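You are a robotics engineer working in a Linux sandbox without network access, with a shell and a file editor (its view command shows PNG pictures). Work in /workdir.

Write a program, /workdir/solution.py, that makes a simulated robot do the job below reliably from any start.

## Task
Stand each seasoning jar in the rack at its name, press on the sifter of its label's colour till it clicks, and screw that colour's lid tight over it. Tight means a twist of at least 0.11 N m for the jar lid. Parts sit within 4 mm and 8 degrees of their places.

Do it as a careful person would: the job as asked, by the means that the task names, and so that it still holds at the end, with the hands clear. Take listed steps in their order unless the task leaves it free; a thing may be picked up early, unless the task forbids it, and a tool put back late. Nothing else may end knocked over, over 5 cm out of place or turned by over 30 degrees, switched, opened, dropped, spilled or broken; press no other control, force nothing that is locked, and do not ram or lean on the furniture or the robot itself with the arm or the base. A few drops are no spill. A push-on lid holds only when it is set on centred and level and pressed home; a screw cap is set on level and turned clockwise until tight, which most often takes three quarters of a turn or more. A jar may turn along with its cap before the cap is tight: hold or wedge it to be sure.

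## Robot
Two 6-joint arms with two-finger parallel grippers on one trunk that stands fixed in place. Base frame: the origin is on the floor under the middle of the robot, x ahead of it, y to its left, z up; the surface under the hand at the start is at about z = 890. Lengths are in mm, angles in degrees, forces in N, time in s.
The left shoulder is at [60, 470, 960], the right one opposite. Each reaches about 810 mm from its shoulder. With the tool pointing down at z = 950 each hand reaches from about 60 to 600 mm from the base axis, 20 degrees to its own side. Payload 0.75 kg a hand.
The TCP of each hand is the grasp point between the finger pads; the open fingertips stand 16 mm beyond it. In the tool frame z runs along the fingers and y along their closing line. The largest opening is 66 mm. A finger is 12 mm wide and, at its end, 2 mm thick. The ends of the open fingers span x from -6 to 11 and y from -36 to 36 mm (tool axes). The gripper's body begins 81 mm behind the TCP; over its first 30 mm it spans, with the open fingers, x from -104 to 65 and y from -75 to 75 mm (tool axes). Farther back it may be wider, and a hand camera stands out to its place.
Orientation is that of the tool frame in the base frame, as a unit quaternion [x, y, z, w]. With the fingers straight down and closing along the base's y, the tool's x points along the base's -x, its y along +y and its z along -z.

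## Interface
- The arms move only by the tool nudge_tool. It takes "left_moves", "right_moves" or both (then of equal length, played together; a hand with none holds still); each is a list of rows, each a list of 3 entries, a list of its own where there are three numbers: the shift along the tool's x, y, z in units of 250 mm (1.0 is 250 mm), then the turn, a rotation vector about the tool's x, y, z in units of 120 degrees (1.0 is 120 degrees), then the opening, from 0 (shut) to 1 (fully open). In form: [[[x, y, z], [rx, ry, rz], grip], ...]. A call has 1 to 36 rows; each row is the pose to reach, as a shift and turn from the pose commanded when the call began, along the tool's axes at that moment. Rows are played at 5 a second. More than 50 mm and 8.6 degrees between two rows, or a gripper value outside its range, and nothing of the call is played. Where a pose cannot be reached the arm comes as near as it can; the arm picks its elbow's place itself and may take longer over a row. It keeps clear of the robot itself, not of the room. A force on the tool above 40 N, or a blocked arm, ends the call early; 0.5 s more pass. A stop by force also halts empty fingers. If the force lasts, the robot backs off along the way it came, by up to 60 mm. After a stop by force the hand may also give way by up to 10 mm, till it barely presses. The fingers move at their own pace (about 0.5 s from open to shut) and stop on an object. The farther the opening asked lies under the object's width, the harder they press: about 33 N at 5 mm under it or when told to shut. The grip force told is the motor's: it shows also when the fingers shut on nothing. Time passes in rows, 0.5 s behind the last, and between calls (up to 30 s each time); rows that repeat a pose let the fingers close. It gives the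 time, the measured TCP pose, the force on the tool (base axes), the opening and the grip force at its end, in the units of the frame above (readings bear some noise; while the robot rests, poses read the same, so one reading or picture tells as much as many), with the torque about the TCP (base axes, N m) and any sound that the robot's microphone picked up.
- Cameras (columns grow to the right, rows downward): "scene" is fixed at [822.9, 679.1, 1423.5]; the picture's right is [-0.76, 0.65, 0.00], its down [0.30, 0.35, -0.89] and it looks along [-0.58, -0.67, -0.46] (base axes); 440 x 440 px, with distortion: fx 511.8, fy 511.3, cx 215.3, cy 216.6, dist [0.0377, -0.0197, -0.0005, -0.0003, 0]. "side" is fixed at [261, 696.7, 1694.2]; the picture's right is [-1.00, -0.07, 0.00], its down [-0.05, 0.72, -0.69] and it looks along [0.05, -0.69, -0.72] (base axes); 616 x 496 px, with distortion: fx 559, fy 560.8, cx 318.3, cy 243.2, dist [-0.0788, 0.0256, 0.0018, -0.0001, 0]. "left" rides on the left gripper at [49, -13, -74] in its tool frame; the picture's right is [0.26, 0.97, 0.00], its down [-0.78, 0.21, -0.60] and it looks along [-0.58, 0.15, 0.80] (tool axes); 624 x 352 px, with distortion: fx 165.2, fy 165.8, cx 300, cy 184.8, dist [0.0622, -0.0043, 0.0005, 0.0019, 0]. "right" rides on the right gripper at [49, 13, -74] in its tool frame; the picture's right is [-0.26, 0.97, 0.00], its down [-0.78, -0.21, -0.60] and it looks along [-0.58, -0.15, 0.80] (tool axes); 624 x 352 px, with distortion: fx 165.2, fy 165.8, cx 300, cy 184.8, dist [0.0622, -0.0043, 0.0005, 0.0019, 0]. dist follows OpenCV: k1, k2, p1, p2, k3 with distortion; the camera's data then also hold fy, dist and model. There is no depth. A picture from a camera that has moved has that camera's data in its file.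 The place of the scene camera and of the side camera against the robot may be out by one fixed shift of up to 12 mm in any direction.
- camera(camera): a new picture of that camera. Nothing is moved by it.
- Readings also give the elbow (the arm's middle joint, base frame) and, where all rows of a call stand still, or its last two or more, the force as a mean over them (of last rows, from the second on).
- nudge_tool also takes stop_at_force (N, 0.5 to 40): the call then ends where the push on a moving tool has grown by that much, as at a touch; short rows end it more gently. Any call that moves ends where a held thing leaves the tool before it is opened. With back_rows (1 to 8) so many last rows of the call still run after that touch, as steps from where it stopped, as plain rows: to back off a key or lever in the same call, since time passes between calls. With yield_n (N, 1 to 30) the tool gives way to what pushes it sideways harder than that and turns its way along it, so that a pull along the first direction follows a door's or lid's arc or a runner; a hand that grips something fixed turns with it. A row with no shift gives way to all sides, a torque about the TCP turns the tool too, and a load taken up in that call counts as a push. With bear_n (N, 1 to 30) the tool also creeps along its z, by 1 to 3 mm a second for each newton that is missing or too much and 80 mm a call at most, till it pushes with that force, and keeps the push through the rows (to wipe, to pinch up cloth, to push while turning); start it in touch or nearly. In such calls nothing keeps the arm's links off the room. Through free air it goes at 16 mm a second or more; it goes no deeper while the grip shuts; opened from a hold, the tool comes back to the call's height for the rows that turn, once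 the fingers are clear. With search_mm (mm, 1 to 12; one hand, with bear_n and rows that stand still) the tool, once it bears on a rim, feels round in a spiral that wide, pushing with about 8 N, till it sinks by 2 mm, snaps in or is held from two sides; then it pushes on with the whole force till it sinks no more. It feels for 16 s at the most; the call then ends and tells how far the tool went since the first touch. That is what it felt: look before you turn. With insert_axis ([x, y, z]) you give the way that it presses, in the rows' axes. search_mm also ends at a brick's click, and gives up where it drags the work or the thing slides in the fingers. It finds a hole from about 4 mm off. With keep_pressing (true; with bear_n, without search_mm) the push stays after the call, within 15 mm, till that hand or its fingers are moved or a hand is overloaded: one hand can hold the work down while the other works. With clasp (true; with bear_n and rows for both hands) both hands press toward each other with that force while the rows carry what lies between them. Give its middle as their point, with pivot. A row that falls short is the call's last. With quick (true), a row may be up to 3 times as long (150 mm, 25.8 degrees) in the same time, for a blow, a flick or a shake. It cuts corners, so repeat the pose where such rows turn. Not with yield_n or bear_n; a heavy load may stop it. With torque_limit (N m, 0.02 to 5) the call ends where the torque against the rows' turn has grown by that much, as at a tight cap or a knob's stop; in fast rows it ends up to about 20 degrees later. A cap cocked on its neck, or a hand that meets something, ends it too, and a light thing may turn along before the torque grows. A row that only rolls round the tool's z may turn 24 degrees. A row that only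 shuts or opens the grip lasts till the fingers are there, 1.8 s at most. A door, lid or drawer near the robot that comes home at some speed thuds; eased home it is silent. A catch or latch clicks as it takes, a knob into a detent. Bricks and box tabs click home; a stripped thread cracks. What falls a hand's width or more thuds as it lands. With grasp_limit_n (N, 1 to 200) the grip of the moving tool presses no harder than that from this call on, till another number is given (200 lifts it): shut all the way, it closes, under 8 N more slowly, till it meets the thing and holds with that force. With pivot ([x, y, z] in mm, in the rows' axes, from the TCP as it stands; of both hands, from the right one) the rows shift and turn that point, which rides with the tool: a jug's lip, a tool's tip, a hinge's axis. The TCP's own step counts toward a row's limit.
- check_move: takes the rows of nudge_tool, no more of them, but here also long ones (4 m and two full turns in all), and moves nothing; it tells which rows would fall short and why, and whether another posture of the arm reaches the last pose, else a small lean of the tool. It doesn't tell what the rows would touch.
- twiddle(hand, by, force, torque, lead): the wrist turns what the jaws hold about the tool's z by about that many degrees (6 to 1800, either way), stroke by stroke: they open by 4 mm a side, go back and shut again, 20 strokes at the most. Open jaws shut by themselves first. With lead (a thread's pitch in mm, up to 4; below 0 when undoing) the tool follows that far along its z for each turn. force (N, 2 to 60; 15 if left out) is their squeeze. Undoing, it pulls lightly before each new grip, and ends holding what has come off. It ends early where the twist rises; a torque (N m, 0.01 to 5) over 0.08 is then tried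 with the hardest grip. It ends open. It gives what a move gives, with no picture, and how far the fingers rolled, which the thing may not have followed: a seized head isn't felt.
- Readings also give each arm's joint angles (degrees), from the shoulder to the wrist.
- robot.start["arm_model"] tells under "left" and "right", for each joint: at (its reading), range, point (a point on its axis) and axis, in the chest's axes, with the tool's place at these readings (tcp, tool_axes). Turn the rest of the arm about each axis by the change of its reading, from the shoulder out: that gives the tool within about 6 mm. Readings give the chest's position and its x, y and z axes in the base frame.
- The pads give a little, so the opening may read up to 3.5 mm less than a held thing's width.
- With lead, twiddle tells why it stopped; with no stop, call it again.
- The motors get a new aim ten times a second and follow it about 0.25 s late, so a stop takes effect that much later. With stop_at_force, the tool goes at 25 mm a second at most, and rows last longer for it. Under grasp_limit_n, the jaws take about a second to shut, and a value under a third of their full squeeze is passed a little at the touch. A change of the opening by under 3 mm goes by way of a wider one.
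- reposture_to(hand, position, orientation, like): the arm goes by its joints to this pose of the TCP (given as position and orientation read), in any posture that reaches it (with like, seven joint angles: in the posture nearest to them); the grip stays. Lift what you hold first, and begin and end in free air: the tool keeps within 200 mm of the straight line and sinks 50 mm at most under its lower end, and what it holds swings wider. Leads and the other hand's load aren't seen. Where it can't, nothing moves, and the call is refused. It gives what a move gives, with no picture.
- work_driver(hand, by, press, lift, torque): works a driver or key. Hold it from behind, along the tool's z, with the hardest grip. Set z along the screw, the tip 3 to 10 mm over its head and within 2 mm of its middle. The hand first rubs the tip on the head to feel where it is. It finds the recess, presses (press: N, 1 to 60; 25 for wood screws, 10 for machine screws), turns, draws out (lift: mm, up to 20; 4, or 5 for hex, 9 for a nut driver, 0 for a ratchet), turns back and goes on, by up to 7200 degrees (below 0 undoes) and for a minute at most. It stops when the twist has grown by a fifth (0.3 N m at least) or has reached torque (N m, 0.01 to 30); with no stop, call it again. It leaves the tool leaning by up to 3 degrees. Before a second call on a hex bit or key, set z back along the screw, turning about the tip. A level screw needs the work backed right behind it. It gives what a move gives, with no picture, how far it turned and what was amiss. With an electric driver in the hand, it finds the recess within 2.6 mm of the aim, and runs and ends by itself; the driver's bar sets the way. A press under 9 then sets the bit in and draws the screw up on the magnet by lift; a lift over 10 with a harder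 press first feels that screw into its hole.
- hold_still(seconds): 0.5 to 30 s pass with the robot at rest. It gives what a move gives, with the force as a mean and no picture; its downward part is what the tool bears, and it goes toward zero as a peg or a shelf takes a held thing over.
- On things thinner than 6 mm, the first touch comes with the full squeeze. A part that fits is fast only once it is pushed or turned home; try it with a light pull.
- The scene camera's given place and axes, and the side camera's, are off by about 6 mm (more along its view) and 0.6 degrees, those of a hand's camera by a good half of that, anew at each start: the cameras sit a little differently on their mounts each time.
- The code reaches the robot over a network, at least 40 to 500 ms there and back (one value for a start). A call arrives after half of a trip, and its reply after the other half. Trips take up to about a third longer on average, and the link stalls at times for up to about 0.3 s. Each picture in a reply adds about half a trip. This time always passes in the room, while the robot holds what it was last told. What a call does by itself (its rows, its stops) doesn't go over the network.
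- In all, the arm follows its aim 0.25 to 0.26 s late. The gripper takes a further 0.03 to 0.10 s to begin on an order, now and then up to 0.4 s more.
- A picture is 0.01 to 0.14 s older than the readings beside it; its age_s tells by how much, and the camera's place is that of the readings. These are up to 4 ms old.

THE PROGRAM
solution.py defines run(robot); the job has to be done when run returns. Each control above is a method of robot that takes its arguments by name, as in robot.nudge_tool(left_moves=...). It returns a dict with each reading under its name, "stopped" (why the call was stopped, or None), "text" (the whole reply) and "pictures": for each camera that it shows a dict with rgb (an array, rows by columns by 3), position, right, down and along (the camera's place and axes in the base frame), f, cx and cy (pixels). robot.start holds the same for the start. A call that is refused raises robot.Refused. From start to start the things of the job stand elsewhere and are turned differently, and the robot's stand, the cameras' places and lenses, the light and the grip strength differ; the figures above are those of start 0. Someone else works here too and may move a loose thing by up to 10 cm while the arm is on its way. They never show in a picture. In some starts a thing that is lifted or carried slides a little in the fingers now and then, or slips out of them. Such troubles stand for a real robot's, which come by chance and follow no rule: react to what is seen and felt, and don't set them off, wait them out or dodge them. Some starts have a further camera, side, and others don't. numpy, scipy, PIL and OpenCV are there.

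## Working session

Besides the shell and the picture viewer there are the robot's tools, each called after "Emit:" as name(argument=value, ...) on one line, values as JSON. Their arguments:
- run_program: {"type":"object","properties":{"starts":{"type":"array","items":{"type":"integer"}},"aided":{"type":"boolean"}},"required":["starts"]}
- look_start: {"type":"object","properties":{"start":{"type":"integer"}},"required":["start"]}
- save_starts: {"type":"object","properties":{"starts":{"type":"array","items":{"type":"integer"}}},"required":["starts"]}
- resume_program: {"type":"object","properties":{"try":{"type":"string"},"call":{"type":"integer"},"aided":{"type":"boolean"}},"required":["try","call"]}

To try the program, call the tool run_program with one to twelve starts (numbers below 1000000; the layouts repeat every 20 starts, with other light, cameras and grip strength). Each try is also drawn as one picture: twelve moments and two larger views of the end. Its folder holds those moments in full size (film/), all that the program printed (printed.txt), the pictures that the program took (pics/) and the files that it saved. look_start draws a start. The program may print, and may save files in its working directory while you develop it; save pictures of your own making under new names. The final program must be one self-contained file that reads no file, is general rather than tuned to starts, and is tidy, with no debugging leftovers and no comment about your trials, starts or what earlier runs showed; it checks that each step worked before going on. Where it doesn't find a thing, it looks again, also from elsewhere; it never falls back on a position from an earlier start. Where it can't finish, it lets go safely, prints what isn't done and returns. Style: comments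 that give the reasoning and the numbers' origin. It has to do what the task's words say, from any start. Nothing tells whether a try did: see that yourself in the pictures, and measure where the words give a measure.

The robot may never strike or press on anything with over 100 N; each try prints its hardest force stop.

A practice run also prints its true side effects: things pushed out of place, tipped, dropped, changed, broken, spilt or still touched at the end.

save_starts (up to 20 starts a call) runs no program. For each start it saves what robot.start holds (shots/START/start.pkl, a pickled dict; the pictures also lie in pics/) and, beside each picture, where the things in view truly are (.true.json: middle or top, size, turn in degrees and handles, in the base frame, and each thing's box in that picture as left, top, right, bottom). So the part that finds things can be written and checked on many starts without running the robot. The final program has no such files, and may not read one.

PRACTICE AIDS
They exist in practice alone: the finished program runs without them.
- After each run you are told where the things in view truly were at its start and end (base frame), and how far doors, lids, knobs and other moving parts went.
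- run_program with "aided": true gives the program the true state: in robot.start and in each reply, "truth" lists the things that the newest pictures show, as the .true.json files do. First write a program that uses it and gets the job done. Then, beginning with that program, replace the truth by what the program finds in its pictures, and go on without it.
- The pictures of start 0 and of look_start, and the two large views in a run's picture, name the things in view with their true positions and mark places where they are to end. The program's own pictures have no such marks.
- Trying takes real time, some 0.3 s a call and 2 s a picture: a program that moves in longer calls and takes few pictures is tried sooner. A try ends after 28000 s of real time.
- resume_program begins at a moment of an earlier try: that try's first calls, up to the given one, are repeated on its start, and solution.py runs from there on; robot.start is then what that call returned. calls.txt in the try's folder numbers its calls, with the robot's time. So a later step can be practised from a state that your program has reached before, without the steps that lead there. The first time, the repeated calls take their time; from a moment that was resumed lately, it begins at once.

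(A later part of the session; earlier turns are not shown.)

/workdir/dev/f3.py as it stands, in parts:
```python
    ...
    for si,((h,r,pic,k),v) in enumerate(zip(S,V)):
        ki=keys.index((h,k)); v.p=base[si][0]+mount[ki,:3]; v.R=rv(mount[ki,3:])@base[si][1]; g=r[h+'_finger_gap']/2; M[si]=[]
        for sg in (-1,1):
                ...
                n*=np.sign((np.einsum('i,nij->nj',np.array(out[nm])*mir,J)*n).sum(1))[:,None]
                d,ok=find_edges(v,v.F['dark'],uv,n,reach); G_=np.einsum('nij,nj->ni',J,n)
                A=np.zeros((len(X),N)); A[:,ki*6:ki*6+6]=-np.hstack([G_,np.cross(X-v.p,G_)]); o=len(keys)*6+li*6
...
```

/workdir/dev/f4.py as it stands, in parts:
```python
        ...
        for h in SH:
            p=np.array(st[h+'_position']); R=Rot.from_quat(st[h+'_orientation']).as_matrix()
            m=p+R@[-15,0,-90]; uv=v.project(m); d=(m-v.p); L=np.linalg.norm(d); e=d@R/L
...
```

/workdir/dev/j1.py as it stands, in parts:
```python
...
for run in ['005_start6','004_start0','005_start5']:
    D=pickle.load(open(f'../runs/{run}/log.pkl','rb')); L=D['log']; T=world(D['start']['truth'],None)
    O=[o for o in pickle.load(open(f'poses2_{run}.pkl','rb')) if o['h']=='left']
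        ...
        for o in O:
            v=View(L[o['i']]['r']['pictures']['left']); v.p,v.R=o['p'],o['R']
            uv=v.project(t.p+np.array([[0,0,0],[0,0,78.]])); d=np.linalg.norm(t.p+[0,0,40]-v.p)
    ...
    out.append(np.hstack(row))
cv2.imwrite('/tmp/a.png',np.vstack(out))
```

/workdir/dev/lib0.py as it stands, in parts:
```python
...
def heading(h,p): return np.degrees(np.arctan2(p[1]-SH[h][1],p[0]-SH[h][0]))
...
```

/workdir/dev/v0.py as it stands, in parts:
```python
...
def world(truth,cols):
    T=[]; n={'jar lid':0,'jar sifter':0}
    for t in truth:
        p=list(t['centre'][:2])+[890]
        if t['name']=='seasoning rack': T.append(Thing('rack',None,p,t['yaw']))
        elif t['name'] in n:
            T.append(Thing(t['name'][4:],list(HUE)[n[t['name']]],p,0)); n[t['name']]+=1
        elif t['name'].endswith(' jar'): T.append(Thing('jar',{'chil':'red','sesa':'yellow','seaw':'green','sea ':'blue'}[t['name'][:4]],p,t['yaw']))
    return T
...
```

```bash
mkdir -p /workdir/src; cd /workdir/src; cat > a_geometry.py <<'E'
"""Rack four seasoning jars, press their sifters on and screw their lids tight.

The arms are soft and their readings are degrees off, so nothing is done by dead reckoning.
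One Kalman filter holds the arms' errors and the places of all things, and every picture of a
hand camera corrects both by the edges that it shows.  Lengths are in mm; angles are in radians
where they are not marked as degrees.
"""
import itertools

import cv2
import numpy as np
from scipy.spatial import ConvexHull
from scipy.spatial.transform import Rotation

DEG = np.pi / 180
COUNTER = 890.0  # height of the counter, from the task


# ---------------------------------------------------------------------------------- geometry

def pose(turn=(0, 0, 0), at=(0, 0, 0)):
    """The 4 x 4 pose with a rotation vector and an origin."""
    T = np.eye(4)
    T[:3, :3] = cv2.Rodrigues(np.array(turn, float))[0]
    T[:3, 3] = at
    return T


def inv(T):
    out = np.eye(4)
    out[:3, :3] = T[:3, :3].T
    out[:3, 3] = -T[:3, 3] @ T[:3, :3]
    return out


def carry(T, points):
    return points @ T[:3, :3].T + T[:3, 3]


def turn_of(T):
    return Rotation.from_matrix(T[:3, :3]).as_rotvec()


def yaw_of(T):
    return np.arctan2(T[1, 0], T[0, 0])


def tilt_of(T):
    return np.arccos(np.clip(T[2, 2], -1, 1))


def wrap(angle, period=2 * np.pi):
    return (angle + period / 2) % period - period / 2


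def adjoint(T):
    """Takes a small (shift, turn) in the frame T to the same motion in T's parent frame."""
    out = np.zeros((6, 6))
    out[:3, :3] = out[3:, 3:] = T[:3, :3]
    out[:3, 3:] = np.cross(T[:3, 3], T[:3, :3].T).T
    return out


def box(low, high):
    return np.array(list(itertools.product(*zip(low, high))), float)


def ring(radius, z, count=16):
    angles = np.arange(count) * 2 * np.pi / count
    return np.stack([radius * np.cos(angles), radius * np.sin(angles), np.full(count, z)], 1)


def solid(*points):
    """A convex body as the planes (outward normal, offset) that bound the points."""
    return np.unique(ConvexHull(np.vstack(points)).equations.round(6), axis=0)


def hidden(planes, eye, points, margin):
    """Which points lie in or behind a convex body, grown by a margin, as seen from the eye."""
    start = planes[:, :3] @ eye + planes[:, 3] - margin
    rate = (points - eye) @ planes[:, :3].T
    cut = -start / np.where(np.abs(rate) < 1e-9, 1e-9, rate)
    enter = np.where(rate < 0, cut, -9).max(1)
    leave = np.where(rate >= 0, cut, 9).min(1)
    return (enter < leave) & (enter < 1) & (leave > 0)


# -------------------------------------------------------------------------------- kinematics

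# The links, as robot.start["arm_model"] gives them: the elbow is 300 mm along the upper arm
# and 59.55 mm off it.
SHOULDER = {"left": np.array([60.0, 470.0, 960.0]), "right": np.array([60.0, -470.0, 960.0])}
CRANK = np.arctan2(59.55, 300)
UPPER, FORE, HAND = np.hypot(59.55, 300), 300.0, 199.7


def links(q):
    """The frames of the six joints and of the TCP, from the shoulder."""
    steps = [((0, 0, q[0]), 0), ((0, q[1] + CRANK, 0), 0), ((0, q[2] - CRANK, 0), UPPER),
             ((0, 0, q[3]), FORE), ((0, q[4], 0), 0), ((0, 0, q[5]), 0), ((0, 0, 0), HAND)]
    return list(itertools.accumulate((pose(turn, (0, 0, z)) for turn, z in steps), np.matmul))


def screws(q):
    """Columns: how each joint moves the hand, as (shift at the shoulder, turn)."""
    frames = links(q)
    return np.stack([adjoint(T)[:, k] for T, k in zip(frames, (5, 4, 4, 5, 4, 5))], 1)


def joints_for(T):
    """The elbow-up joint angles that bring the TCP to T, given from the shoulder."""
    wrist = T[:3, 3] - HAND * T[:3, 2]
    swing = np.arctan2(wrist[1], wrist[0])
    bend = np.arccos(np.clip((wrist @ wrist - UPPER**2 - FORE**2) / (2 * UPPER * FORE), -1, 1))
    slope = (np.arctan2(np.hypot(*wrist[:2]), wrist[2])
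             - np.arctan2(FORE * np.sin(bend), UPPER + FORE * np.cos(bend)))
    M = inv(pose((0, 0, swing)) @ pose((0, slope + bend, 0))) @ T
    return np.array([swing, slope - CRANK, bend + CRANK, np.arctan2(M[1, 2], M[0, 2]),
                     np.arccos(np.clip(M[2, 2], -1, 1)), np.arctan2(M[2, 1], -M[2, 0])])


def tool_pose(at, heading, lean):
    """Fingers down, closing on a level line, their tips leaning out along the heading."""
    return pose((0, 0, heading), at) @ pose((0, np.pi - lean, 0))


E
cat > b_pictures.py <<'E'
# ---------------------------------------------------------------------------------- pictures

# Hue and its tolerance (degrees).  Jar label, rack plate, sifter and lid of a set share it.
HUES = {"red": (1, 18), "yellow": (46, 14), "green": (125, 40), "blue": (217, 35)}


def sample(image, pixels):
    """Bilinear values at an array of (column, row) positions."""
    grid = pixels.astype(np.float32).reshape(len(pixels), -1, 2)
    values = cv2.remap(image, grid, None, cv2.INTER_LINEAR, borderMode=cv2.BORDER_REPLICATE)
    return values.reshape(pixels.shape[:-1] + image.shape[2:])


class View:
    """A picture, its lens, and one map for each kind of edge: high inside, low outside."""

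    def __init__(self, picture):
        self.pose = pose(at=picture["position"])
        axes = np.array([picture["right"], picture["down"], picture["along"]]).T
        self.pose[:3, :3] = Rotation.from_matrix(axes).as_matrix()
        self.focal = np.array([picture["f"], picture.get("fy", picture["f"])])
        self.centre = np.array([picture["cx"], picture["cy"]]) - 0.5  # pixel middles are whole
        self.lens = np.array(picture.get("dist", [0] * 5), float)
        # Most of every picture is pale counter, which gives the colour cast and the exposure.
        rgb = picture["rgb"].astype(np.float32) / 255
        some = rgb[::3, ::3].reshape(-1, 3)
        top = some.max(1)
        pale = (some.min(1) > 0.65 * top) & (top > 0.3) & (top < 0.95)
        if pale.sum() > 100:
            white = np.median(some[pale] / top[pale, None], 0) * np.percentile(top[pale], 60)
            rgb /= white.astype(np.float32)
        self.rgb = rgb
        hue, saturation, value = cv2.split(cv2.cvtColor(rgb, cv2.COLOR_RGB2HSV))
        self.maps = {"dark": -0.4 * np.log(rgb[..., 2] + 0.05)}
        for colour, (middle, width) in HUES.items():
            chroma = saturation * value * np.exp(-(wrap(hue - middle, 360) / width) ** 4)
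            self.maps[colour] = chroma / (value + 0.08)
            # A label can have the hue of the spice behind it, but is always the more vivid.
            self.maps[colour + " label"] = 0.45 * np.log(chroma + 0.05)

    def project(self, points):
        local = carry(inv(self.pose), points)
        flat = local[..., :2] / np.maximum(local[..., 2:], 1e-3)
        flat *= np.minimum(1, 2.6 / (np.linalg.norm(flat, axis=-1, keepdims=True) + 1e-9))
        x, y = flat[..., :1], flat[..., 1:]
        r2 = x * x + y * y
        k1, k2, p1, p2, k3 = self.lens
        skew = np.concatenate([2 * p1 * x * y + p2 * (r2 + 2 * x * x),
                               2 * p2 * x * y + p1 * (r2 + 2 * y * y)], -1)
        return (flat * (1 + r2 * (k1 + r2 * (k2 + r2 * k3))) + skew) * self.focal + self.centre

    def shows(self, pixels, border=3):
        size = np.array(self.rgb.shape[1::-1])
        return ((pixels > border) & (pixels < size - 1 - border)).all(-1)

    def spot(self, pixel, z):
        """Where the ray through a pixel meets a level plane; None where it runs upward."""
        matrix = np.array([[self.focal[0], 0, self.centre[0]], [0, self.focal[1], self.centre[1]],
                           [0, 0, 1]])
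        flat = cv2.undistortPoints(np.array([[pixel]], float), matrix, self.lens).ravel()
        ray, eye = self.pose[:3, :3] @ np.append(flat, 1), self.pose[:3, 3]
        return eye + ray * (z - eye[2]) / ray[2] if ray[2] < -0.15 else None

    def blobs(self, colour):
        """The middles of a colour's patches; closing joins a plate across its lettering."""
        mask = (self.maps[colour + " label"] > -0.7) & (self.maps[colour] > 0.3)
        mask = cv2.morphologyEx(mask.astype(np.uint8), cv2.MORPH_CLOSE, np.ones((3, 3)))
        _, _, stats, middles = cv2.connectedComponentsWithStats(mask)
        return middles[1:][stats[1:, cv2.CC_STAT_AREA] >= 12]

    def edge_offsets(self, name, pixels, normals, reach=2.0):
        """How far outward of each pixel the edge lies, and whether it is a clean one."""
        steps = np.arange(-reach, reach + 0.1, 0.5)
        line = pixels[:, None] + steps[:, None] * normals[:, None]
        drop = (sample(self.maps[name], line - normals[:, None])
                - sample(self.maps[name], line + normals[:, None]))
        offset = steps[np.argmax(drop * np.exp(-0.5 * (steps / reach) ** 2), 1)]
        # Blur mixes the two sides' colours in proportion, so summing the inner colour's share
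        # across the edge places it to a fraction of a pixel, whatever the map's curve is.
        across = np.arange(-2.5, 2.6, 0.5)
        for _ in range(2):
            mix = sample(self.rgb, pixels[:, None]
                         + (offset[:, None] + across)[..., None] * normals[:, None])
            outer = mix[:, -2:].mean(1)
            step = mix[:, :2].mean(1) - outer
            size = (step * step).sum(1) + 1e-6
            share = ((mix[:, 1:-1] - outer[:, None]) * step[:, None]).sum(2) / size[:, None]
            change = np.trapezoid(share, dx=0.5, axis=1) - 2
            offset = offset + np.clip(change, -1, 1)
        return offset, (drop.max(1) > 0.1) & (np.abs(change) < 0.3) & (size > 0.06**2)


# An outline is an array of samples, each with three rows: a point on the edge, the piece of
# edge that it stands for, and the direction out of the face.

def straight(a, b, outward, step):
    a, b = np.array(a, float), np.array(b, float)
    length = np.linalg.norm(b - a)
    count = max(2, int((length - 3) / step))  # corners are blurred, so 1.5 mm stay out
    points = a + np.linspace(1.5, length - 1.5, count)[:, None] * (b - a) / length
    return np.stack(np.broadcast_arrays(points, (b - a) / count, np.array(outward, float)), 1)


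def rectangle(middle, u, v, step):
    middle, u, v = (np.array(x, float) for x in (middle, u, v))
    return np.vstack([straight(middle + a - b, middle + a + b, a / np.linalg.norm(a), step)
                      for a, b in ((u, v), (-u, v), (v, u), (-v, u))])


def circle(radius, z, step):
    out = ring(1, 0, max(16, int(2 * np.pi * radius / step)))
    piece = np.cross((0, 0, 1), out) * 2 * np.pi * radius / len(out)
    return np.stack([out * radius + (0, 0, z), piece, out], 1)


def drum(radius, low, high, eye, step):
    """The silhouette of an upright cylinder: each rim where only one of its faces is seen."""
    parts = []
    for z, face_seen in ((high, eye[2] > high), (low, eye[2] < low)):
        rim = circle(radius, z, step)
        side_seen = ((eye - rim[:, 0]) * rim[:, 2]).sum(1) > 0
        rim = rim[side_seen != face_seen]
        if not face_seen:
            rim[:, 2] = (0, 0, 1 if z == high else -1)
        parts.append(rim)
    away = np.hypot(*eye[:2])
    if away > 1.05 * radius:
        for side in (-1, 1):
            angle = np.arctan2(eye[1], eye[0]) + side * np.arccos(radius / away)
            out = np.array([np.cos(angle), np.sin(angle), 0])
            parts.append(straight(out * radius + (0, 0, low), out * radius + (0, 0, high), out, step))
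    return np.vstack(parts)


E
cat > c_things.py <<'E'
# ------------------------------------------------------------------------------------ things

class Frame:
    """A rigid body whose pose against its parent takes six places in the filter's state."""

    def __init__(self, parent=None, local=None):
        self.parent, self.local, self.slot = parent, np.eye(4) if local is None else local, None

    def world(self):
        return self.parent.world() @ self.local if self.parent else self.local

    def motion(self):
        return adjoint(self.world())

    def correct(self, step):
        self.local = self.local @ pose(step[3:], step[:3])

    def jacobian(self, size):
        """How the state's errors move this body in the world."""
        J = self.parent.jacobian(size) if self.parent else np.zeros((6, size))
        if self.slot:
            J[:, self.slot] += self.motion()
        return J


class Joints(Frame):
    """The chain from shoulder to TCP; its six states are the errors of the joints' readings."""

    def __init__(self, parent):
        super().__init__(parent)
        self.read, self.error = np.zeros(6), np.zeros(6)

    def motion(self):
        return adjoint(self.parent.world()) @ screws(self.read + self.error)

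    def correct(self, step):
        self.error = self.error + step
        self.local = links(self.read + self.error)[-1]


# The things' measures were taken from calibrated pictures.  A thing's frame lies in the middle
# of its underside, with z up.

class Thing(Frame):
    def __init__(self, colour, local):
        super().__init__(None, local)
        self.colour = colour
        self.seen = self.shown = 0.0  # in the last picture: share of its edges found, in view

    def __str__(self):
        return f"{self.colour} {type(self).__name__.lower()}"


class Cap(Thing):
    def outlines(self, eye, step):
        return {self.colour: drum(self.rim, *self.band, eye, step)}


class Sifter(Cap):
    radius, height = 18.0, 11.0
    rim, band = 18.0, (0.0, 10.1)  # the silhouette, which ends at the bevels
    solids = [solid(ring(radius, 0), ring(radius, height))]


class Lid(Cap):
    radius, height = 23.0, 27.0
    rim, band = 22.8, (0.2, 26.0)
    solids = [solid(ring(radius, 0), ring(radius, height))]


class Jar(Thing):
    half, shoulder, radius, height = 22.0, 58.0, 17.5, 78.0  # a square body under a round neck
    label_half, label_band = 18.0, (25.0, 51.0)
    solids = [solid(box((-half, -half, 0), (half, half, shoulder))),
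              solid(ring(radius, shoulder), ring(radius, height))]

    def outlines(self, eye, step):
        """The glass hardly shows, but each side bears a label.  Those seen edge-on stay out."""
        low, high = self.label_band
        labels = [np.zeros((0, 3, 3))]
        for out in ring(1, 0, 4):
            middle = out * self.half + (0, 0, (low + high) / 2)
            if (eye - middle) @ out > 0.25 * np.linalg.norm(eye - middle):
                labels.append(rectangle(middle, np.cross((0, 0, self.label_half), out),
                                        (0, 0, (high - low) / 2), step))
        return {self.colour + " label": np.vstack(labels)}


class Rack(Thing):
    height, pitch, floor = 28.0, 72.0, 8.0
    pocket_y, pocket_half = 8.25, 23.4
    plate_y, plate_z, plate_half = -28.9, 28.5, (30.9, 8.9)
    solids = [solid(box((-146, -42, 0), (146, 42, height)))]

    def __init__(self, order, local):
        super().__init__("seasoning", local)
        self.places = {colour: (k - 1.5) * self.pitch for k, colour in enumerate(order)}

    def seat(self, colour):
        """Where the jar of a colour stands, in the rack's frame."""
        return pose(at=(self.places[colour], self.pocket_y, self.floor))

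    def outlines(self, eye, step):
        half, (long, short) = self.pocket_half, self.plate_half
        parts = {colour: rectangle((x, self.plate_y, self.plate_z), (long, 0, 0), (0, short, 0), step)
                 for colour, x in self.places.items()}
        parts["dark"] = np.vstack([rectangle((x, self.pocket_y, self.height), (half, 0, 0),
                                             (0, half, 0), step) for x in self.places.values()])
        return parts


class Fingers(Thing):
    """The hand's own fingers.  They hide things, and their edges tell where its camera sits."""

    # One finger in the tool frame, y counted from half the opening.  It is a wedge that toes in
    # toward its tip, on a rounded root.
    edges = [((-0.7, -0.1, 11.5), (-19.1, 5.0, -40), (-1, 0, 0)),
             ((10.3, 2.4, 11.5), (18.5, 19.1, -28), (1, 0.5, 0)),
             ((-0.5, -0.2, 13.4), (9.0, 0.0, 14.6), (0, 0, 1))]
    wedge = np.array([(0, 0, 13.4), (9.3, 0, 14.6), (9.7, 1.3, 14.6), (0, 1.3, 13.4),
                      (-25, 6.5, -57), (27, 6.5, -57), (24.5, 31, -57), (-22, 31, -57)])
    root = np.array([(x, y, z) for y in (6, 36) for x, z in
                     ((22, -44), (29, -47), (33, -53), (32, -61), (24, -81), (-22, -81), (-22, -57))])

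    def __init__(self, tool):
        super().__init__("black", np.eye(4))
        self.parent = tool

    def open_to(self, gap):
        self.gap = gap
        self.solids = [solid((part + (0, gap / 2, 0)) * (1, side, 1))
                       for part in (self.wedge, self.root) for side in (-1, 1)]

    def outlines(self, eye, step):
        one = np.vstack([straight(a, b, out, 2.5) for a, b, out in self.edges])
        one[:, 0, 1] += self.gap / 2
        both = np.vstack([one, one * (1, -1, 1)])
        # The root of the finger nearer to the camera covers the far end of its outer edge.
        covered = (both[:, 0, 1] * eye[1] > 0) & (both[:, 0, 0] > 0) & (both[:, 0, 2] < -15)
        return {"dark": both[~covered]}


class Sight:
    """The edges of one thing that a view should show, if the thing is where it is thought."""

    def __init__(self, view, thing, others):
        self.view, self.thing = view, thing
        T, eye = thing.world(), view.pose[:3, 3]
        step = np.clip(2 * np.linalg.norm(eye - T[:3, 3]) / view.focal[0], 1.5, 4)  # about 2 px
        outlines = thing.outlines(carry(inv(T), eye), step)
        names = np.concatenate([[name] * len(part) for name, part in outlines.items()])
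        edges = np.vstack(list(outlines.values())) @ T[:3, :3].T
        edges[:, 0] += T[:3, 3]
        keep = view.shows(view.project(edges[:, 0])) & ((edges[:, 0] - eye) @ view.pose[:3, 2] > 5)
        for other in others:
            if other is not thing and keep.any():
                back = inv(other.world())
                for planes in other.solids:
                    keep[keep] = ~hidden(planes, carry(back, eye), carry(back, edges[keep, 0]), 1.2)
        self.share = keep.mean() if keep.sum() >= 6 else 0.0
        self.names, self.points = names[keep], edges[keep, 0]
        if not self.share:
            return
        pixels = view.project(self.points)
        lens = (view.project(self.points[:, None] + 0.05 * np.eye(3)) - pixels[:, None]) / 0.05
        along, outward = np.einsum("nki,nij->knj", edges[keep, 1:], lens)
        length = np.linalg.norm(along, axis=1) + 1e-9
        self.normals = along[:, ::-1] * (1, -1) / length[:, None]
        self.normals *= np.sign((self.normals * outward).sum(1))[:, None]
        self.weights = np.minimum(1, length / 3)  # blur ties samples within 3 px together
        # Pixels by which each edge moves outward for a small motion of the thing.
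        push = np.einsum("nij,nj->ni", lens, self.normals)
        self.rows = np.hstack([push, np.cross(self.points, push)])

    def moved(self, motions, which=slice(None)):
        points = self.points[which]
        return self.view.project(points + motions[..., None, :3]
                                 + np.cross(motions[..., None, 3:], points))

    def contrast(self, motions, width):
        """For each trial motion, the share of the outline that parts inside from outside."""
        total = np.zeros(len(motions))
        some = np.arange(0, len(self.points), len(self.points) // 90 + 1)
        for name in set(self.names[some]):
            which = some[self.names[some] == name]
            pixels, step = self.moved(motions, which), width * self.normals[which]
            image = self.view.maps[name]
            drop = sample(image, pixels - step) - sample(image, pixels + step)
            total += (np.clip(drop / 0.25, -0.3, 1) * self.view.shows(pixels)) @ self.weights[which]
        return total / self.weights[some].sum()

    def lock_on(self, doubt):
        """The motion, within a covariance, that lays the outline best onto the picture.

        A random search that narrows round its best try until edges can be read directly.
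        """
        values, axes = np.linalg.eigh(doubt)
        root = axes * np.sqrt(np.maximum(values, 0))
        spread = np.sqrt(((self.rows @ root) ** 2).sum(1).mean())  # in pixels
        random, best, scale = np.random.default_rng(0), np.zeros(6), 1.3
        while spread * scale > 0.7:
            count = int(np.clip(40 * (spread * scale) ** 2, 120, 1500))
            tries = best + scale * np.vstack([np.zeros(6), random.normal(size=(count, 6))])
            score = self.contrast(tries @ root.T, np.clip(0.4 * spread * scale, 1.2, 3))
            best = tries[np.argmax(score - 0.004 * (tries**2).sum(1))]
            scale *= 0.45
        return root @ best

    def offsets(self, motion):
        """Each edge's offset from where it was expected, read near the moved outline."""
        pixels = self.moved(motion)
        offset, clean = np.zeros(len(pixels)), np.zeros(len(pixels), bool)
        for name in set(self.names):
            which = self.names == name
            offset[which], clean[which] = self.view.edge_offsets(name, pixels[which],
                                                                 self.normals[which])
        offset += 0.2 * (self.names == "dark")  # bright ground eats into dark shapes
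        return offset + self.rows @ motion, clean & self.view.shows(pixels)


E
cat > d_scene.py <<'E'
# ------------------------------------------------------------------------------------ filter

def spreads(shift, turn):
    """Six standard deviations from shifts in mm and turns in degrees, one or three of each."""
    return np.concatenate([np.broadcast_to(shift, 3), np.broadcast_to(turn, 3) * DEG])


class Scene:
    """An iterated Kalman filter over the poses of all frames."""

    def __init__(self):
        self.frames, self.things, self.cov = [], [], np.zeros((0, 0))

    def add(self, frame, doubt):
        frame.slot = slice(len(self.cov), len(self.cov) + 6)
        self.frames.append(frame)
        self.cov = np.pad(self.cov, (0, 6))
        self.loosen(frame, doubt)
        return frame

    def loosen(self, frame, doubt):
        """The frame may have moved by this much along and about its own axes."""
        self.cov[frame.slot, frame.slot] += np.diag(np.square(doubt))

    def put(self, frame, parent, local, doubt):
        """Forget where the frame was and start anew from this pose."""
        frame.parent, frame.local = parent, local
        self.cov[frame.slot] = self.cov[:, frame.slot] = 0
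        self.loosen(frame, doubt)

    def between(self, thing, camera):
        return thing.jacobian(len(self.cov)) - camera.jacobian(len(self.cov))

    def weigh(self, rows, misses, weights, so_far, scales):
        """The state's correction and covariance; outliers lose weight as the scale narrows."""
        step = np.zeros(len(self.cov))
        for scale in scales:
            robust = weights / (1 + ((misses - rows @ step) / scale) ** 2) ** 2
            system = np.eye(len(step)) + self.cov @ (rows.T @ (rows * robust[:, None]))
            step = np.linalg.solve(system, self.cov @ (rows.T @ (robust * misses)) - so_far)
        for frame in self.frames:
            frame.correct(step[frame.slot])
        cov = np.linalg.solve(system, self.cov)
        return step, (cov + cov.T) / 2

    def update(self, view, camera, things, screens):
        """Correct the state by the edges of these things; the screens may hide them."""
        so_far, cov = np.zeros(len(self.cov)), self.cov
        for thing in things:
            thing.seen = thing.shown = 0.0
        for _ in range(4):
            view.pose = camera.world()
            rows, misses, weights, read = [], [], [], []
            for thing in things:
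                sight = Sight(view, thing, screens)
                thing.shown = sight.share
                if not sight.share:
                    continue
                J = self.between(thing, camera)
                motion = sight.lock_on(J @ cov @ J.T)
                offset, clean = sight.offsets(motion)
                read.append((sight, sight.rows @ J, offset, clean))
                # A few chance edges must not drag a thing that isn't there.
                if clean @ sight.weights > 0.35 * sight.weights.sum():
                    # Edges scatter by 0.3 px and the shapes hold to 0.15 mm.  Errors of light
                    # and shape are common to a thing, so it counts for 25 samples at most.
                    noise = 0.3**2 + 0.15**2 * (sight.rows[:, :3] ** 2).sum(1)
                    weight = sight.weights * clean
                    rows.append(read[-1][1])
                    misses.append(offset)
                    weights.append(weight / max(1.5, weight.sum() / 25) / noise)
            step = np.zeros(len(self.cov))
            if rows:
                step, cov = self.weigh(np.vstack(rows), np.concatenate(misses),
                                       np.concatenate(weights), so_far, (20, 6, 2, 1, 0.7, 0.7))
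                so_far += step
            for sight, J, offset, clean in read:
                fits = clean & (np.abs(offset - J @ step) < 1.2)
                sight.thing.seen = fits @ sight.weights / sight.weights.sum()
            if all(np.abs(J @ step).max() < 0.5 for _, J, _, _ in read):
                break
        self.cov = cov
        view.pose = camera.world()


def standing(at, yaw=0.0):
    return pose((0, 0, yaw), (at[0], at[1], COUNTER))


def match(view, thing, screens, doubt):
    """Move a thing within its doubt to fit one view, and tell how sure the fit is (0 to 1)."""
    for shrink in (1, 0.3):
        sight = Sight(view, thing, screens)
        if sight.share < 0.4:
            return 0.0
        root = thing.motion() * doubt * shrink
        thing.correct(np.linalg.solve(thing.motion(), sight.lock_on(root @ root.T)))
    sight = Sight(view, thing, screens)
    if sight.share < 0.4:
        return 0.0
    offset, clean = sight.offsets(np.zeros(6))
    found = (clean & (np.abs(offset) < 1.2)) @ sight.weights
    # Short outlines fit by chance, so five samples' worth is counted as missing.
    return min(found / (sight.weights.sum() + 5), sight.contrast(np.zeros((1, 6)), 1.5)[0])


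def candidates(view, kind, colour, screens):
    """Things of a kind that may stand on the counter at a colour's patches, with their scores."""
    for pixel in view.blobs(colour):
        at = view.spot(pixel, COUNTER + kind.height / 2)
        if at is None or not (150 < at[0] < 720 and abs(at[1]) < 650):
            continue
        starts = [(at, 0.0)]
        if kind is Jar:  # the patch may be the whole jar or only a label on its near side
            away = at[:2] - view.pose[:2, 3]
            starts = [(at[:2] + away / np.linalg.norm(away) * back, yaw * DEG)
                      for back in (0, 18) for yaw in (0, 30, 60)]
        for start in starts:
            thing = kind(colour, standing(*start))
            doubt = spreads((7, 7, 0), (0, 0, 10)) if kind is Jar else spreads((4, 4, 0), 0)
            yield match(view, thing, screens, doubt), thing


def rack_candidates(view):
    """Racks that fit a row of one patch of each colour, in any order and either way round."""
    spots = [[at[:2] for at in (view.spot(pixel, COUNTER + Rack.plate_z)
                                for pixel in view.blobs(colour)) if at is not None]
             for colour in HUES]
    places = (np.arange(4) - 1.5) * Rack.pitch
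    for four in itertools.product(*spots):
        four = np.array(four)
        middle = four.mean(0)
        if np.abs(four - middle).max() > 3 * Rack.pitch:
            continue
        line = np.linalg.svd(four - middle)[2][0]
        for axis in (line, -line):
            order = np.argsort(four @ axis)
            stretch = (four[order] - middle) @ axis @ places / (places @ places)
            miss = four[order] - middle - stretch * places[:, None] * axis
            # An uncalibrated camera can stretch the row by a quarter, but leaves it straight.
            if 0.75 < stretch < 1.3 and np.abs(miss).max() < 12:
                local = standing(middle, np.arctan2(axis[1], axis[0])) @ pose(at=(0, -Rack.plate_y, 0))
                yield Rack([list(HUES)[k] for k in order], local), four[order]


E
cd ../dev; cat > core.py <<'E'
import glob,pickle,time,sys
for f in sorted(glob.glob('/workdir/src/[a-w]_*.py')): exec(compile(open(f).read(),f,'exec'))
np.set_printoptions(precision=2,suppress=True,linewidth=200)
NAMES={'chil':'red','sesa':'yellow','seaw':'green','sea ':'blue'}
def world(truth):
    T=[]; n={'jar lid':0,'jar sifter':0}
    for t in truth:
        if t['name']=='seasoning rack': T.append(Rack(list(HUES),standing(t['centre'],t['yaw']*DEG)))
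        elif t['name'] in n:
            T.append((Lid if 'lid' in t['name'] else Sifter)(list(HUES)[n[t['name']]],standing(t['centre']))); n[t['name']]+=1
        elif t['name'].endswith(' jar'): T.append(Jar(NAMES[t['name'][:4]],standing(t['centre'],t['yaw']*DEG)))
    return T
def tcp(r,h):
    T=pose(at=r[h+'_position']); T[:3,:3]=Rotation.from_quat(r[h+'_orientation']).as_matrix(); return T
def draw(view,raw,things,screens,k=2):
    im=cv2.resize(np.ascontiguousarray(raw[...,::-1]),None,fx=k,fy=k,interpolation=cv2.INTER_CUBIC); im=(255*(im/255.)**.8).astype(np.uint8)
    for t in things:
        s=Sight(view,t,screens)
        if not s.share: continue
        d,ok=s.offsets(np.zeros(6))
        for uv,o,e in zip(view.project(s.points),ok,d):
            x,y=np.round((uv+.5)*k-.5).astype(int); im[y:y+2,x:x+2]=(0,255,0) if o and abs(e)<1 else (255,0,255)
    return im
E
cat > k1.py <<'E'
from core import *
run=sys.argv[1]; show=[int(a) for a in sys.argv[2:]]
D=pickle.load(open(f'../runs/{run}/log.pkl','rb')); L=D['log']; T=world(D['start']['truth']); true={t:t.local.copy() for t in T}
sc=Scene(); A={}; rng=np.random.default_rng(0)
for h in SHOULDER:
    base=sc.add(Frame(None,pose(at=SHOULDER[h])),spreads(4,(.4,.4,0))); j=sc.add(Joints(base),np.full(6,3*DEG)); tool=sc.add(Frame(j),spreads(.3,.08))
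    cam=sc.add(Frame(tool,inv(tcp(D['start'],h))@View(D['start']['pictures'][h]).pose),spreads(3,.35)); A[h]=(j,tool,cam,Fingers(tool),cam.local.copy())
for t in T:
    dd=spreads((3,3,0),(0,0,5 if isinstance(t,Jar) else 1)); t.correct(rng.normal(size=6)*dd); sc.add(t,dd)
ims=[]; n={h:0 for h in SHOULDER}
for i,e in enumerate(L):
    if e['tag'] not in('cam','finger') or e['cam'] not in SHOULDER: continue
    h=e['cam']; r=L[i-1]['r']; j,tool,cam,f,c0=A[h]; t0=time.time(); n[h]+=1
    if n[h]>16: continue
    j.read=joints_for(pose(at=-SHOULDER[h])@tcp(r,h)); j.correct(np.zeros(6)); sc.put(tool,j,np.eye(4),spreads(.3,.08)); sc.loosen(j,np.full(6,.03*DEG)); f.open_to(r[h+'_finger_gap'])
    v=View(e['r']['pictures'][h]); p0=cam.world()
    if f.gap>45: sc.update(v,cam,[f],[])
    sc.update(v,cam,T,T+[f]); d=inv(p0)@cam.world()
    print(i,h[0],'%.2fs'%(time.time()-t0),'inn',d[:3,3].round(1),(turn_of(d)/DEG).round(1),'f %.2f'%f.seen,' '.join('%s%s%d'%(t.colour[0],type(t).__name__[0],t.seen*10) for t in T if t.shown>.3))
    if i in show: ims.append(draw(v,e['r']['pictures'][h]['rgb'],T+[f],T+[f])[:480])
for h in A: print(h,'off',A[h][0].error/DEG,'mount',A[h][2].local[:3,3]-A[h][4][:3,3])
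G=true[[t for t in T if isinstance(t,Rack)][0]]@inv([t for t in T if isinstance(t,Rack)][0].local); print('gauge',G[:3,3])
for t in T: d=inv(true[t])@G@t.local; print(t,d[:2,3],round(yaw_of(d)/DEG,1) if isinstance(t,Jar) else '',end='; ')
if ims: cv2.imwrite('/tmp/a.png',np.vstack(ims))
E
python3 k1.py 005_start6 19 119 123
```

```text
3 r 0.30s inn [-0.5 -4.4  6.1] [-2.1  1.8 -0.3] f 0.99 rL9 yL10 bL8
5 r 0.12s inn [-0.8  0.3  0.2] [ 0.   0.1 -0.3] f 1.00 rL9 yL10 bL8
7 r 0.09s inn [-0.2 -0.1 -0.1] [-0.   0.   0.1] f 1.00 rL9 yL10 bL8
9 r 0.10s inn [-0.1 -0.4 -0.2] [-0.   0.  -0.1] f 1.00 rL9 yL9 bL7
11 r 0.08s inn [-0.1 -0.1  0.1] [ 0. -0.  0.] f 1.00 rL8 yL9
13 r 0.10s inn [-0.  0.  0.] [-0. -0. -0.] f 1.00 rL8 yL10 bL8
15 r 0.21s inn [0.6 3.5 2.3] [ 0.4 -0.2  0.4] f 0.97 sR8 rJ5 gJ6 bJ7 yS10 yL9 gS10 gL9 bS10
17 r 0.13s inn [-0.4  0.1 -0. ] [ 0.1  0.1 -0.2] f 0.86 sR8 rS10 yL9 gS10 gL6 bL10
19 r 0.12s inn [0.6 1.5 0.6] [-0.1  0.  -0. ] f 0.92 sR9 rJ5 gJ4 rS10 gS9
21 r 0.12s inn [0.6 1.1 0.6] [0.1 0.1 0.1] f 0.87 sR9 rJ6 gJ2 bJ8 yS10 bS9
23 r 0.12s inn [-1.5 -0.5  1.3] [-0.  -0.3 -0.2] f 0.92 sR8 rJ9 yL10
25 r 0.13s inn [0.9 0.3 0.3] [-0.   0.   0.1] f 0.90 sR9 rJ6 gJ2 yS10 bS10
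27 r 0.12s inn [-0.7  0.6  0.1] [-0.  -0.1 -0.1] f 0.93 sR8 rJ8 yL9
29 r 0.12s inn [-0.3  0.6  0. ] [-0.  0.  0.] f 0.90 sR8 rJ7 yL10
31 r 0.11s inn [-0.2  0.1  0.2] [ 0.   0.1 -0.1] f 0.93 sR8 rJ6 yL10
33 r 0.12s inn [-0.3  0.1  0.1] [ 0. -0.  0.] f 0.93 sR8 rJ7 yL9
105 l 0.39s inn [-3.5  2.9  0.8] [ 0.   1.7 -0.3] f 0.99 sR8 rJ7 gJ1 bJ7 rS10 yS9 bS8
107 l 0.17s inn [-0.1 -0.2  0.4] [-0.   0.1  0.1] f 0.94 sR8 rJ7 gJ0 bJ7 rS9 yS10 bS8
109 l 0.15s inn [-0.1 -0.1  0. ] [0.  0.  0.1] f 0.94 sR8 rJ8 gJ0 bJ6 rS10 yS10
111 l 0.17s inn [0.1 0.1 0.3] [-0.  0.  0.] f 0.94 rJ7 gJ0 bJ7 rS10 yS10 bS8
113 l 0.16s inn [0.2 0.1 0.2] [0.  0.  0.1] f 0.94 rJ7 gJ4 bJ7 rS10 yS9 bS8
115 l 0.13s inn [-0.1 -0.  -0.2] [ 0. -0. -0.] f 0.99 sR8 rJ7 gJ2 bJ7 rS10 yS9 bS8
117 l 0.13s inn [ 0.2  0.3 -0.1] [-0.1 -0.2 -0.1] f 0.96 sR9 rS10 gS9 gL9 bS8
119 l 0.19s inn [ 1.4 -0.8  1.4] [-0.1 -0.2  0. ] f 0.87 sR7 rJ5 gJ1 bS10
121 l 0.16s inn [ 0.1 -0.4  0.4] [0. 0. 0.] f 0.90 sR9 rJ7 gJ1 gS8 bS7
123 l 0.13s inn [-0.5  0.2 -0.2] [-0.2 -0.1 -0. ] f 0.94 sR9 rS9 rL10 yL10 gS10 gL10 bS8 bL10
125 l 0.13s inn [0.1 0.8 0.6] [-0.  0.  0.] f 0.89 sR9 rL10 yL10 gS9 gL9 bL10
127 l 0.16s inn [ 0.1 -0.4 -0.1] [-0.   0.1 -0.1] f 0.82 sR9 rJ9 gJ5 gS8 bS6
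129 l 0.13s inn [ 0.3 -0.4  0.1] [0.1 0.  0. ] f 0.79 rJ4 yJ6 gJ0 bJ7 rS10 yS6 gS9 bS9
131 l 0.12s inn [-0.1  0.3 -0.1] [-0.  -0.1 -0. ] f 0.83 rJ5 yJ7 gJ0 rS10 yS7 gS10 bS9
133 l 0.13s inn [ 0.1 -0.3  0.4] [0. 0. 0.] f 0.82 rJ4 yJ5 gJ0 rS10 yS7 gS9 bS9
135 l 0.13s inn [ 0.2 -0.1 -0.2] [ 0.  -0.1  0. ] f 0.82 rJ7 yJ7 gJ0 rS10 yS7 gS10 bS9
left off [-0.41 -0.18 -0.05  1.26  0.64 -1.29] mount [-1.21 -2.16  0.22]
right off [ 0.19  0.42 -0.19 -0.86 -2.53 -1.31] mount [-0.47 -1.28  0.37]
gauge [-1.33  0.12  0.  ]
seasoning rack [0. 0.] ; red jar [ 0.42 -0.15] 0.7; yellow jar [ 0.19 -0.17] -0.2; green jar [ -0.4  -10.91] 0.2; blue jar [-0.2   0.44] 0.3; red sifter [0.05 0.16] ; red lid [ 0.2  -1.44] ; yellow sifter [-0.4   0.39] ; yellow lid [ 0.51 -0.32] ; green sifter [0.11 0.09] ; green lid [ 0.42 -1.  ] ; blue sifter [-0.28 -0.57] ; blue lid [ 0.74 -0.8 ] ; 
```

```bash
cd /workdir/dev; python3 k1.py 005_start6 15 105 129 >/dev/null
```

```text
(no output)
```

View /tmp/a.png

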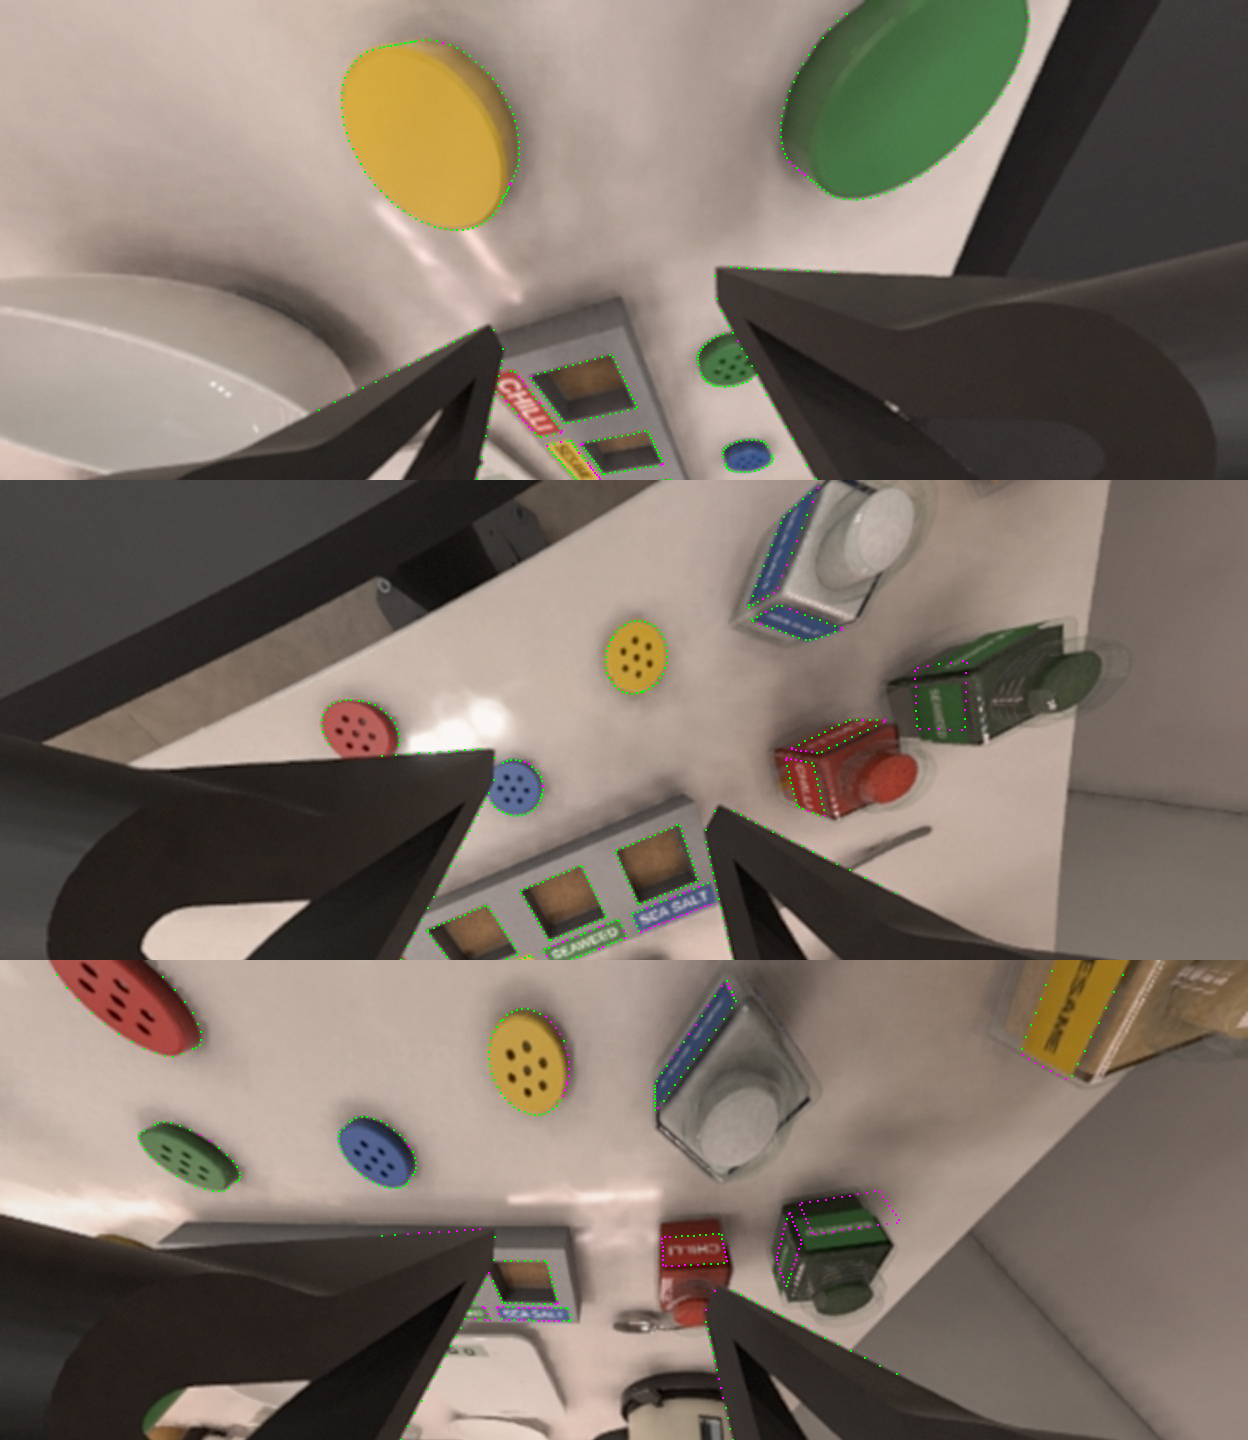

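```bash
cd /workdir/dev; python3 t11.py; df -h /workdir | tail -1; python3 - <<'E'
import pickle
D=pickle.load(open('../runs/005_start5/log.pkl','rb'))
print(D['log'][2]['r']['text']); print([k for k in D['log'][2]['r']]); print(D['log'][3]['r']['text'][:300]); print({k:v for k,v in D['log'][3]['r']['pictures']['right'].items() if k!='rgb'})
E
head -8 ../runs/005_start5/calls.txt | cut -c1-200
```

```text
res [0.158 0.249 0.446 0.171 0.26  0.217]
tau/u [-0.981  0.993 -3.498  0.042 -0.34  -0.148] [0.75  4.625 3.962 0.182 0.648 0.182] [0.54  0.793 2.214 0.169 2.289 0.058] corr [np.float64(-0.4), np.float64(0.59), np.float64(-0.69), np.float64(0.11), np.float64(-0.06), np.float64(-0.71)]
moments [3.565 1.484 1.496 1.616] fr [0.142 0.143 0.135 0.148 0.151 0.34  0.096 0.118] k [ 1.     1.     1.032  0.016  0.    -0.676]
[[ 1.177 -1.469 13.87  -1.244 -0.699  0.025]
 [ 0.58   1.276 12.688  1.048 -0.691  0.011]
 [ 0.557 -1.636 14.326 -1.383 -0.694  0.048]
 [ 1.769  1.373 12.355  0.717 -1.01   0.128]
 [-0.033 -5.757 14.537 -1.72  -0.361  0.216]
 [ 0.916  1.975 14.469  1.022 -1.272  0.258]]
/dev/vda        252G  1.7G   80G   3% /
time: 7.7
left_position: [300.5, 430.2, 1120.4]
left_orientation: [0.081, 0.997, -0.009, -0.001]
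left_ft_force: [2.9, -1.2, 1.3]
left_mean force: [2.49, -1.44, 1.38]
left_moment: [0.03, -0.09, 0.1]
left_finger_gap: 65.9
left_grasp_force: 0.1
left_joint angles: [8.6, -20.7, 0.0, 99.5, 1.1, 101.3, -0.5]
left_elbow: [10.4, 476.4, 1258.7]
right_position: [499.0, -278.5, 1009.1]
right_orientation: [0.169, 0.96, 0.042, -0.217]
right_ft_force: [-15.2, -5.3, -4.2]
right_mean force: [-13.59, -5.0, -3.98]
right_moment: [0.0, -0.14, 0.03]
right_finger_gap: 65.9
right_grasp_force: 0.0
right_joint angles: [17.2, 43.0, 0.0, 37.4, 17.9, 119.1, 43.2]
right_elbow: [296.7, -397.0, 1138.2]
right joints allow a turn about the tool's z of: [130.0, -210.0]
chest position: [-0.1, -0.1, 960.1]
chest axes: [[1.0, 0.0, 0.0], [0.0, 1.0, 0.0], [0.0, 0.0, 1.0]]
['stopped', 'text', 'time', 'left_position', 'left_orientation', 'left_ft_force', 'left_mean force', 'left_moment', 'left_finger_gap', 'left_grasp_force', 'left_joint angles', 'left_elbow', 'right_position', 'right_orientation', 'right_ft_force', 'right_mean force', 'right_moment', 'right_finger_gap', 'right_grasp_force', 'right_joint angles', 'right_elbow', "right joints allow a turn about the tool's z of", 'chest position', 'chest axes', 'truth', 'pictures']
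taken
{'position': array([ 492.1, -263.3, 1097.2]), 'right': array([ 0.5483,  0.8301, -0.1015]), 'down': array([ 0.8285, -0.5227,  0.2008]), 'along': array([ 0.1136, -0.1941, -0.9744]), 'f': 165.2, 'cx': 300.0, 'cy': 184.8, 'fy': 165.8, 'dist': array([ 0.0622, -0.0043,  0.0005,  0.0019,  0.    ]), 'model': 'radial', 'age_s': 0.093}
1 2.4 s nudge_tool
2 4.7 s nudge_tool
3 7.7 s nudge_tool
4 7.8 s camera
5 9.7 s nudge_tool
6 9.8 s camera
7 11.9 s nudge_tool
8 12.1 s camera
```

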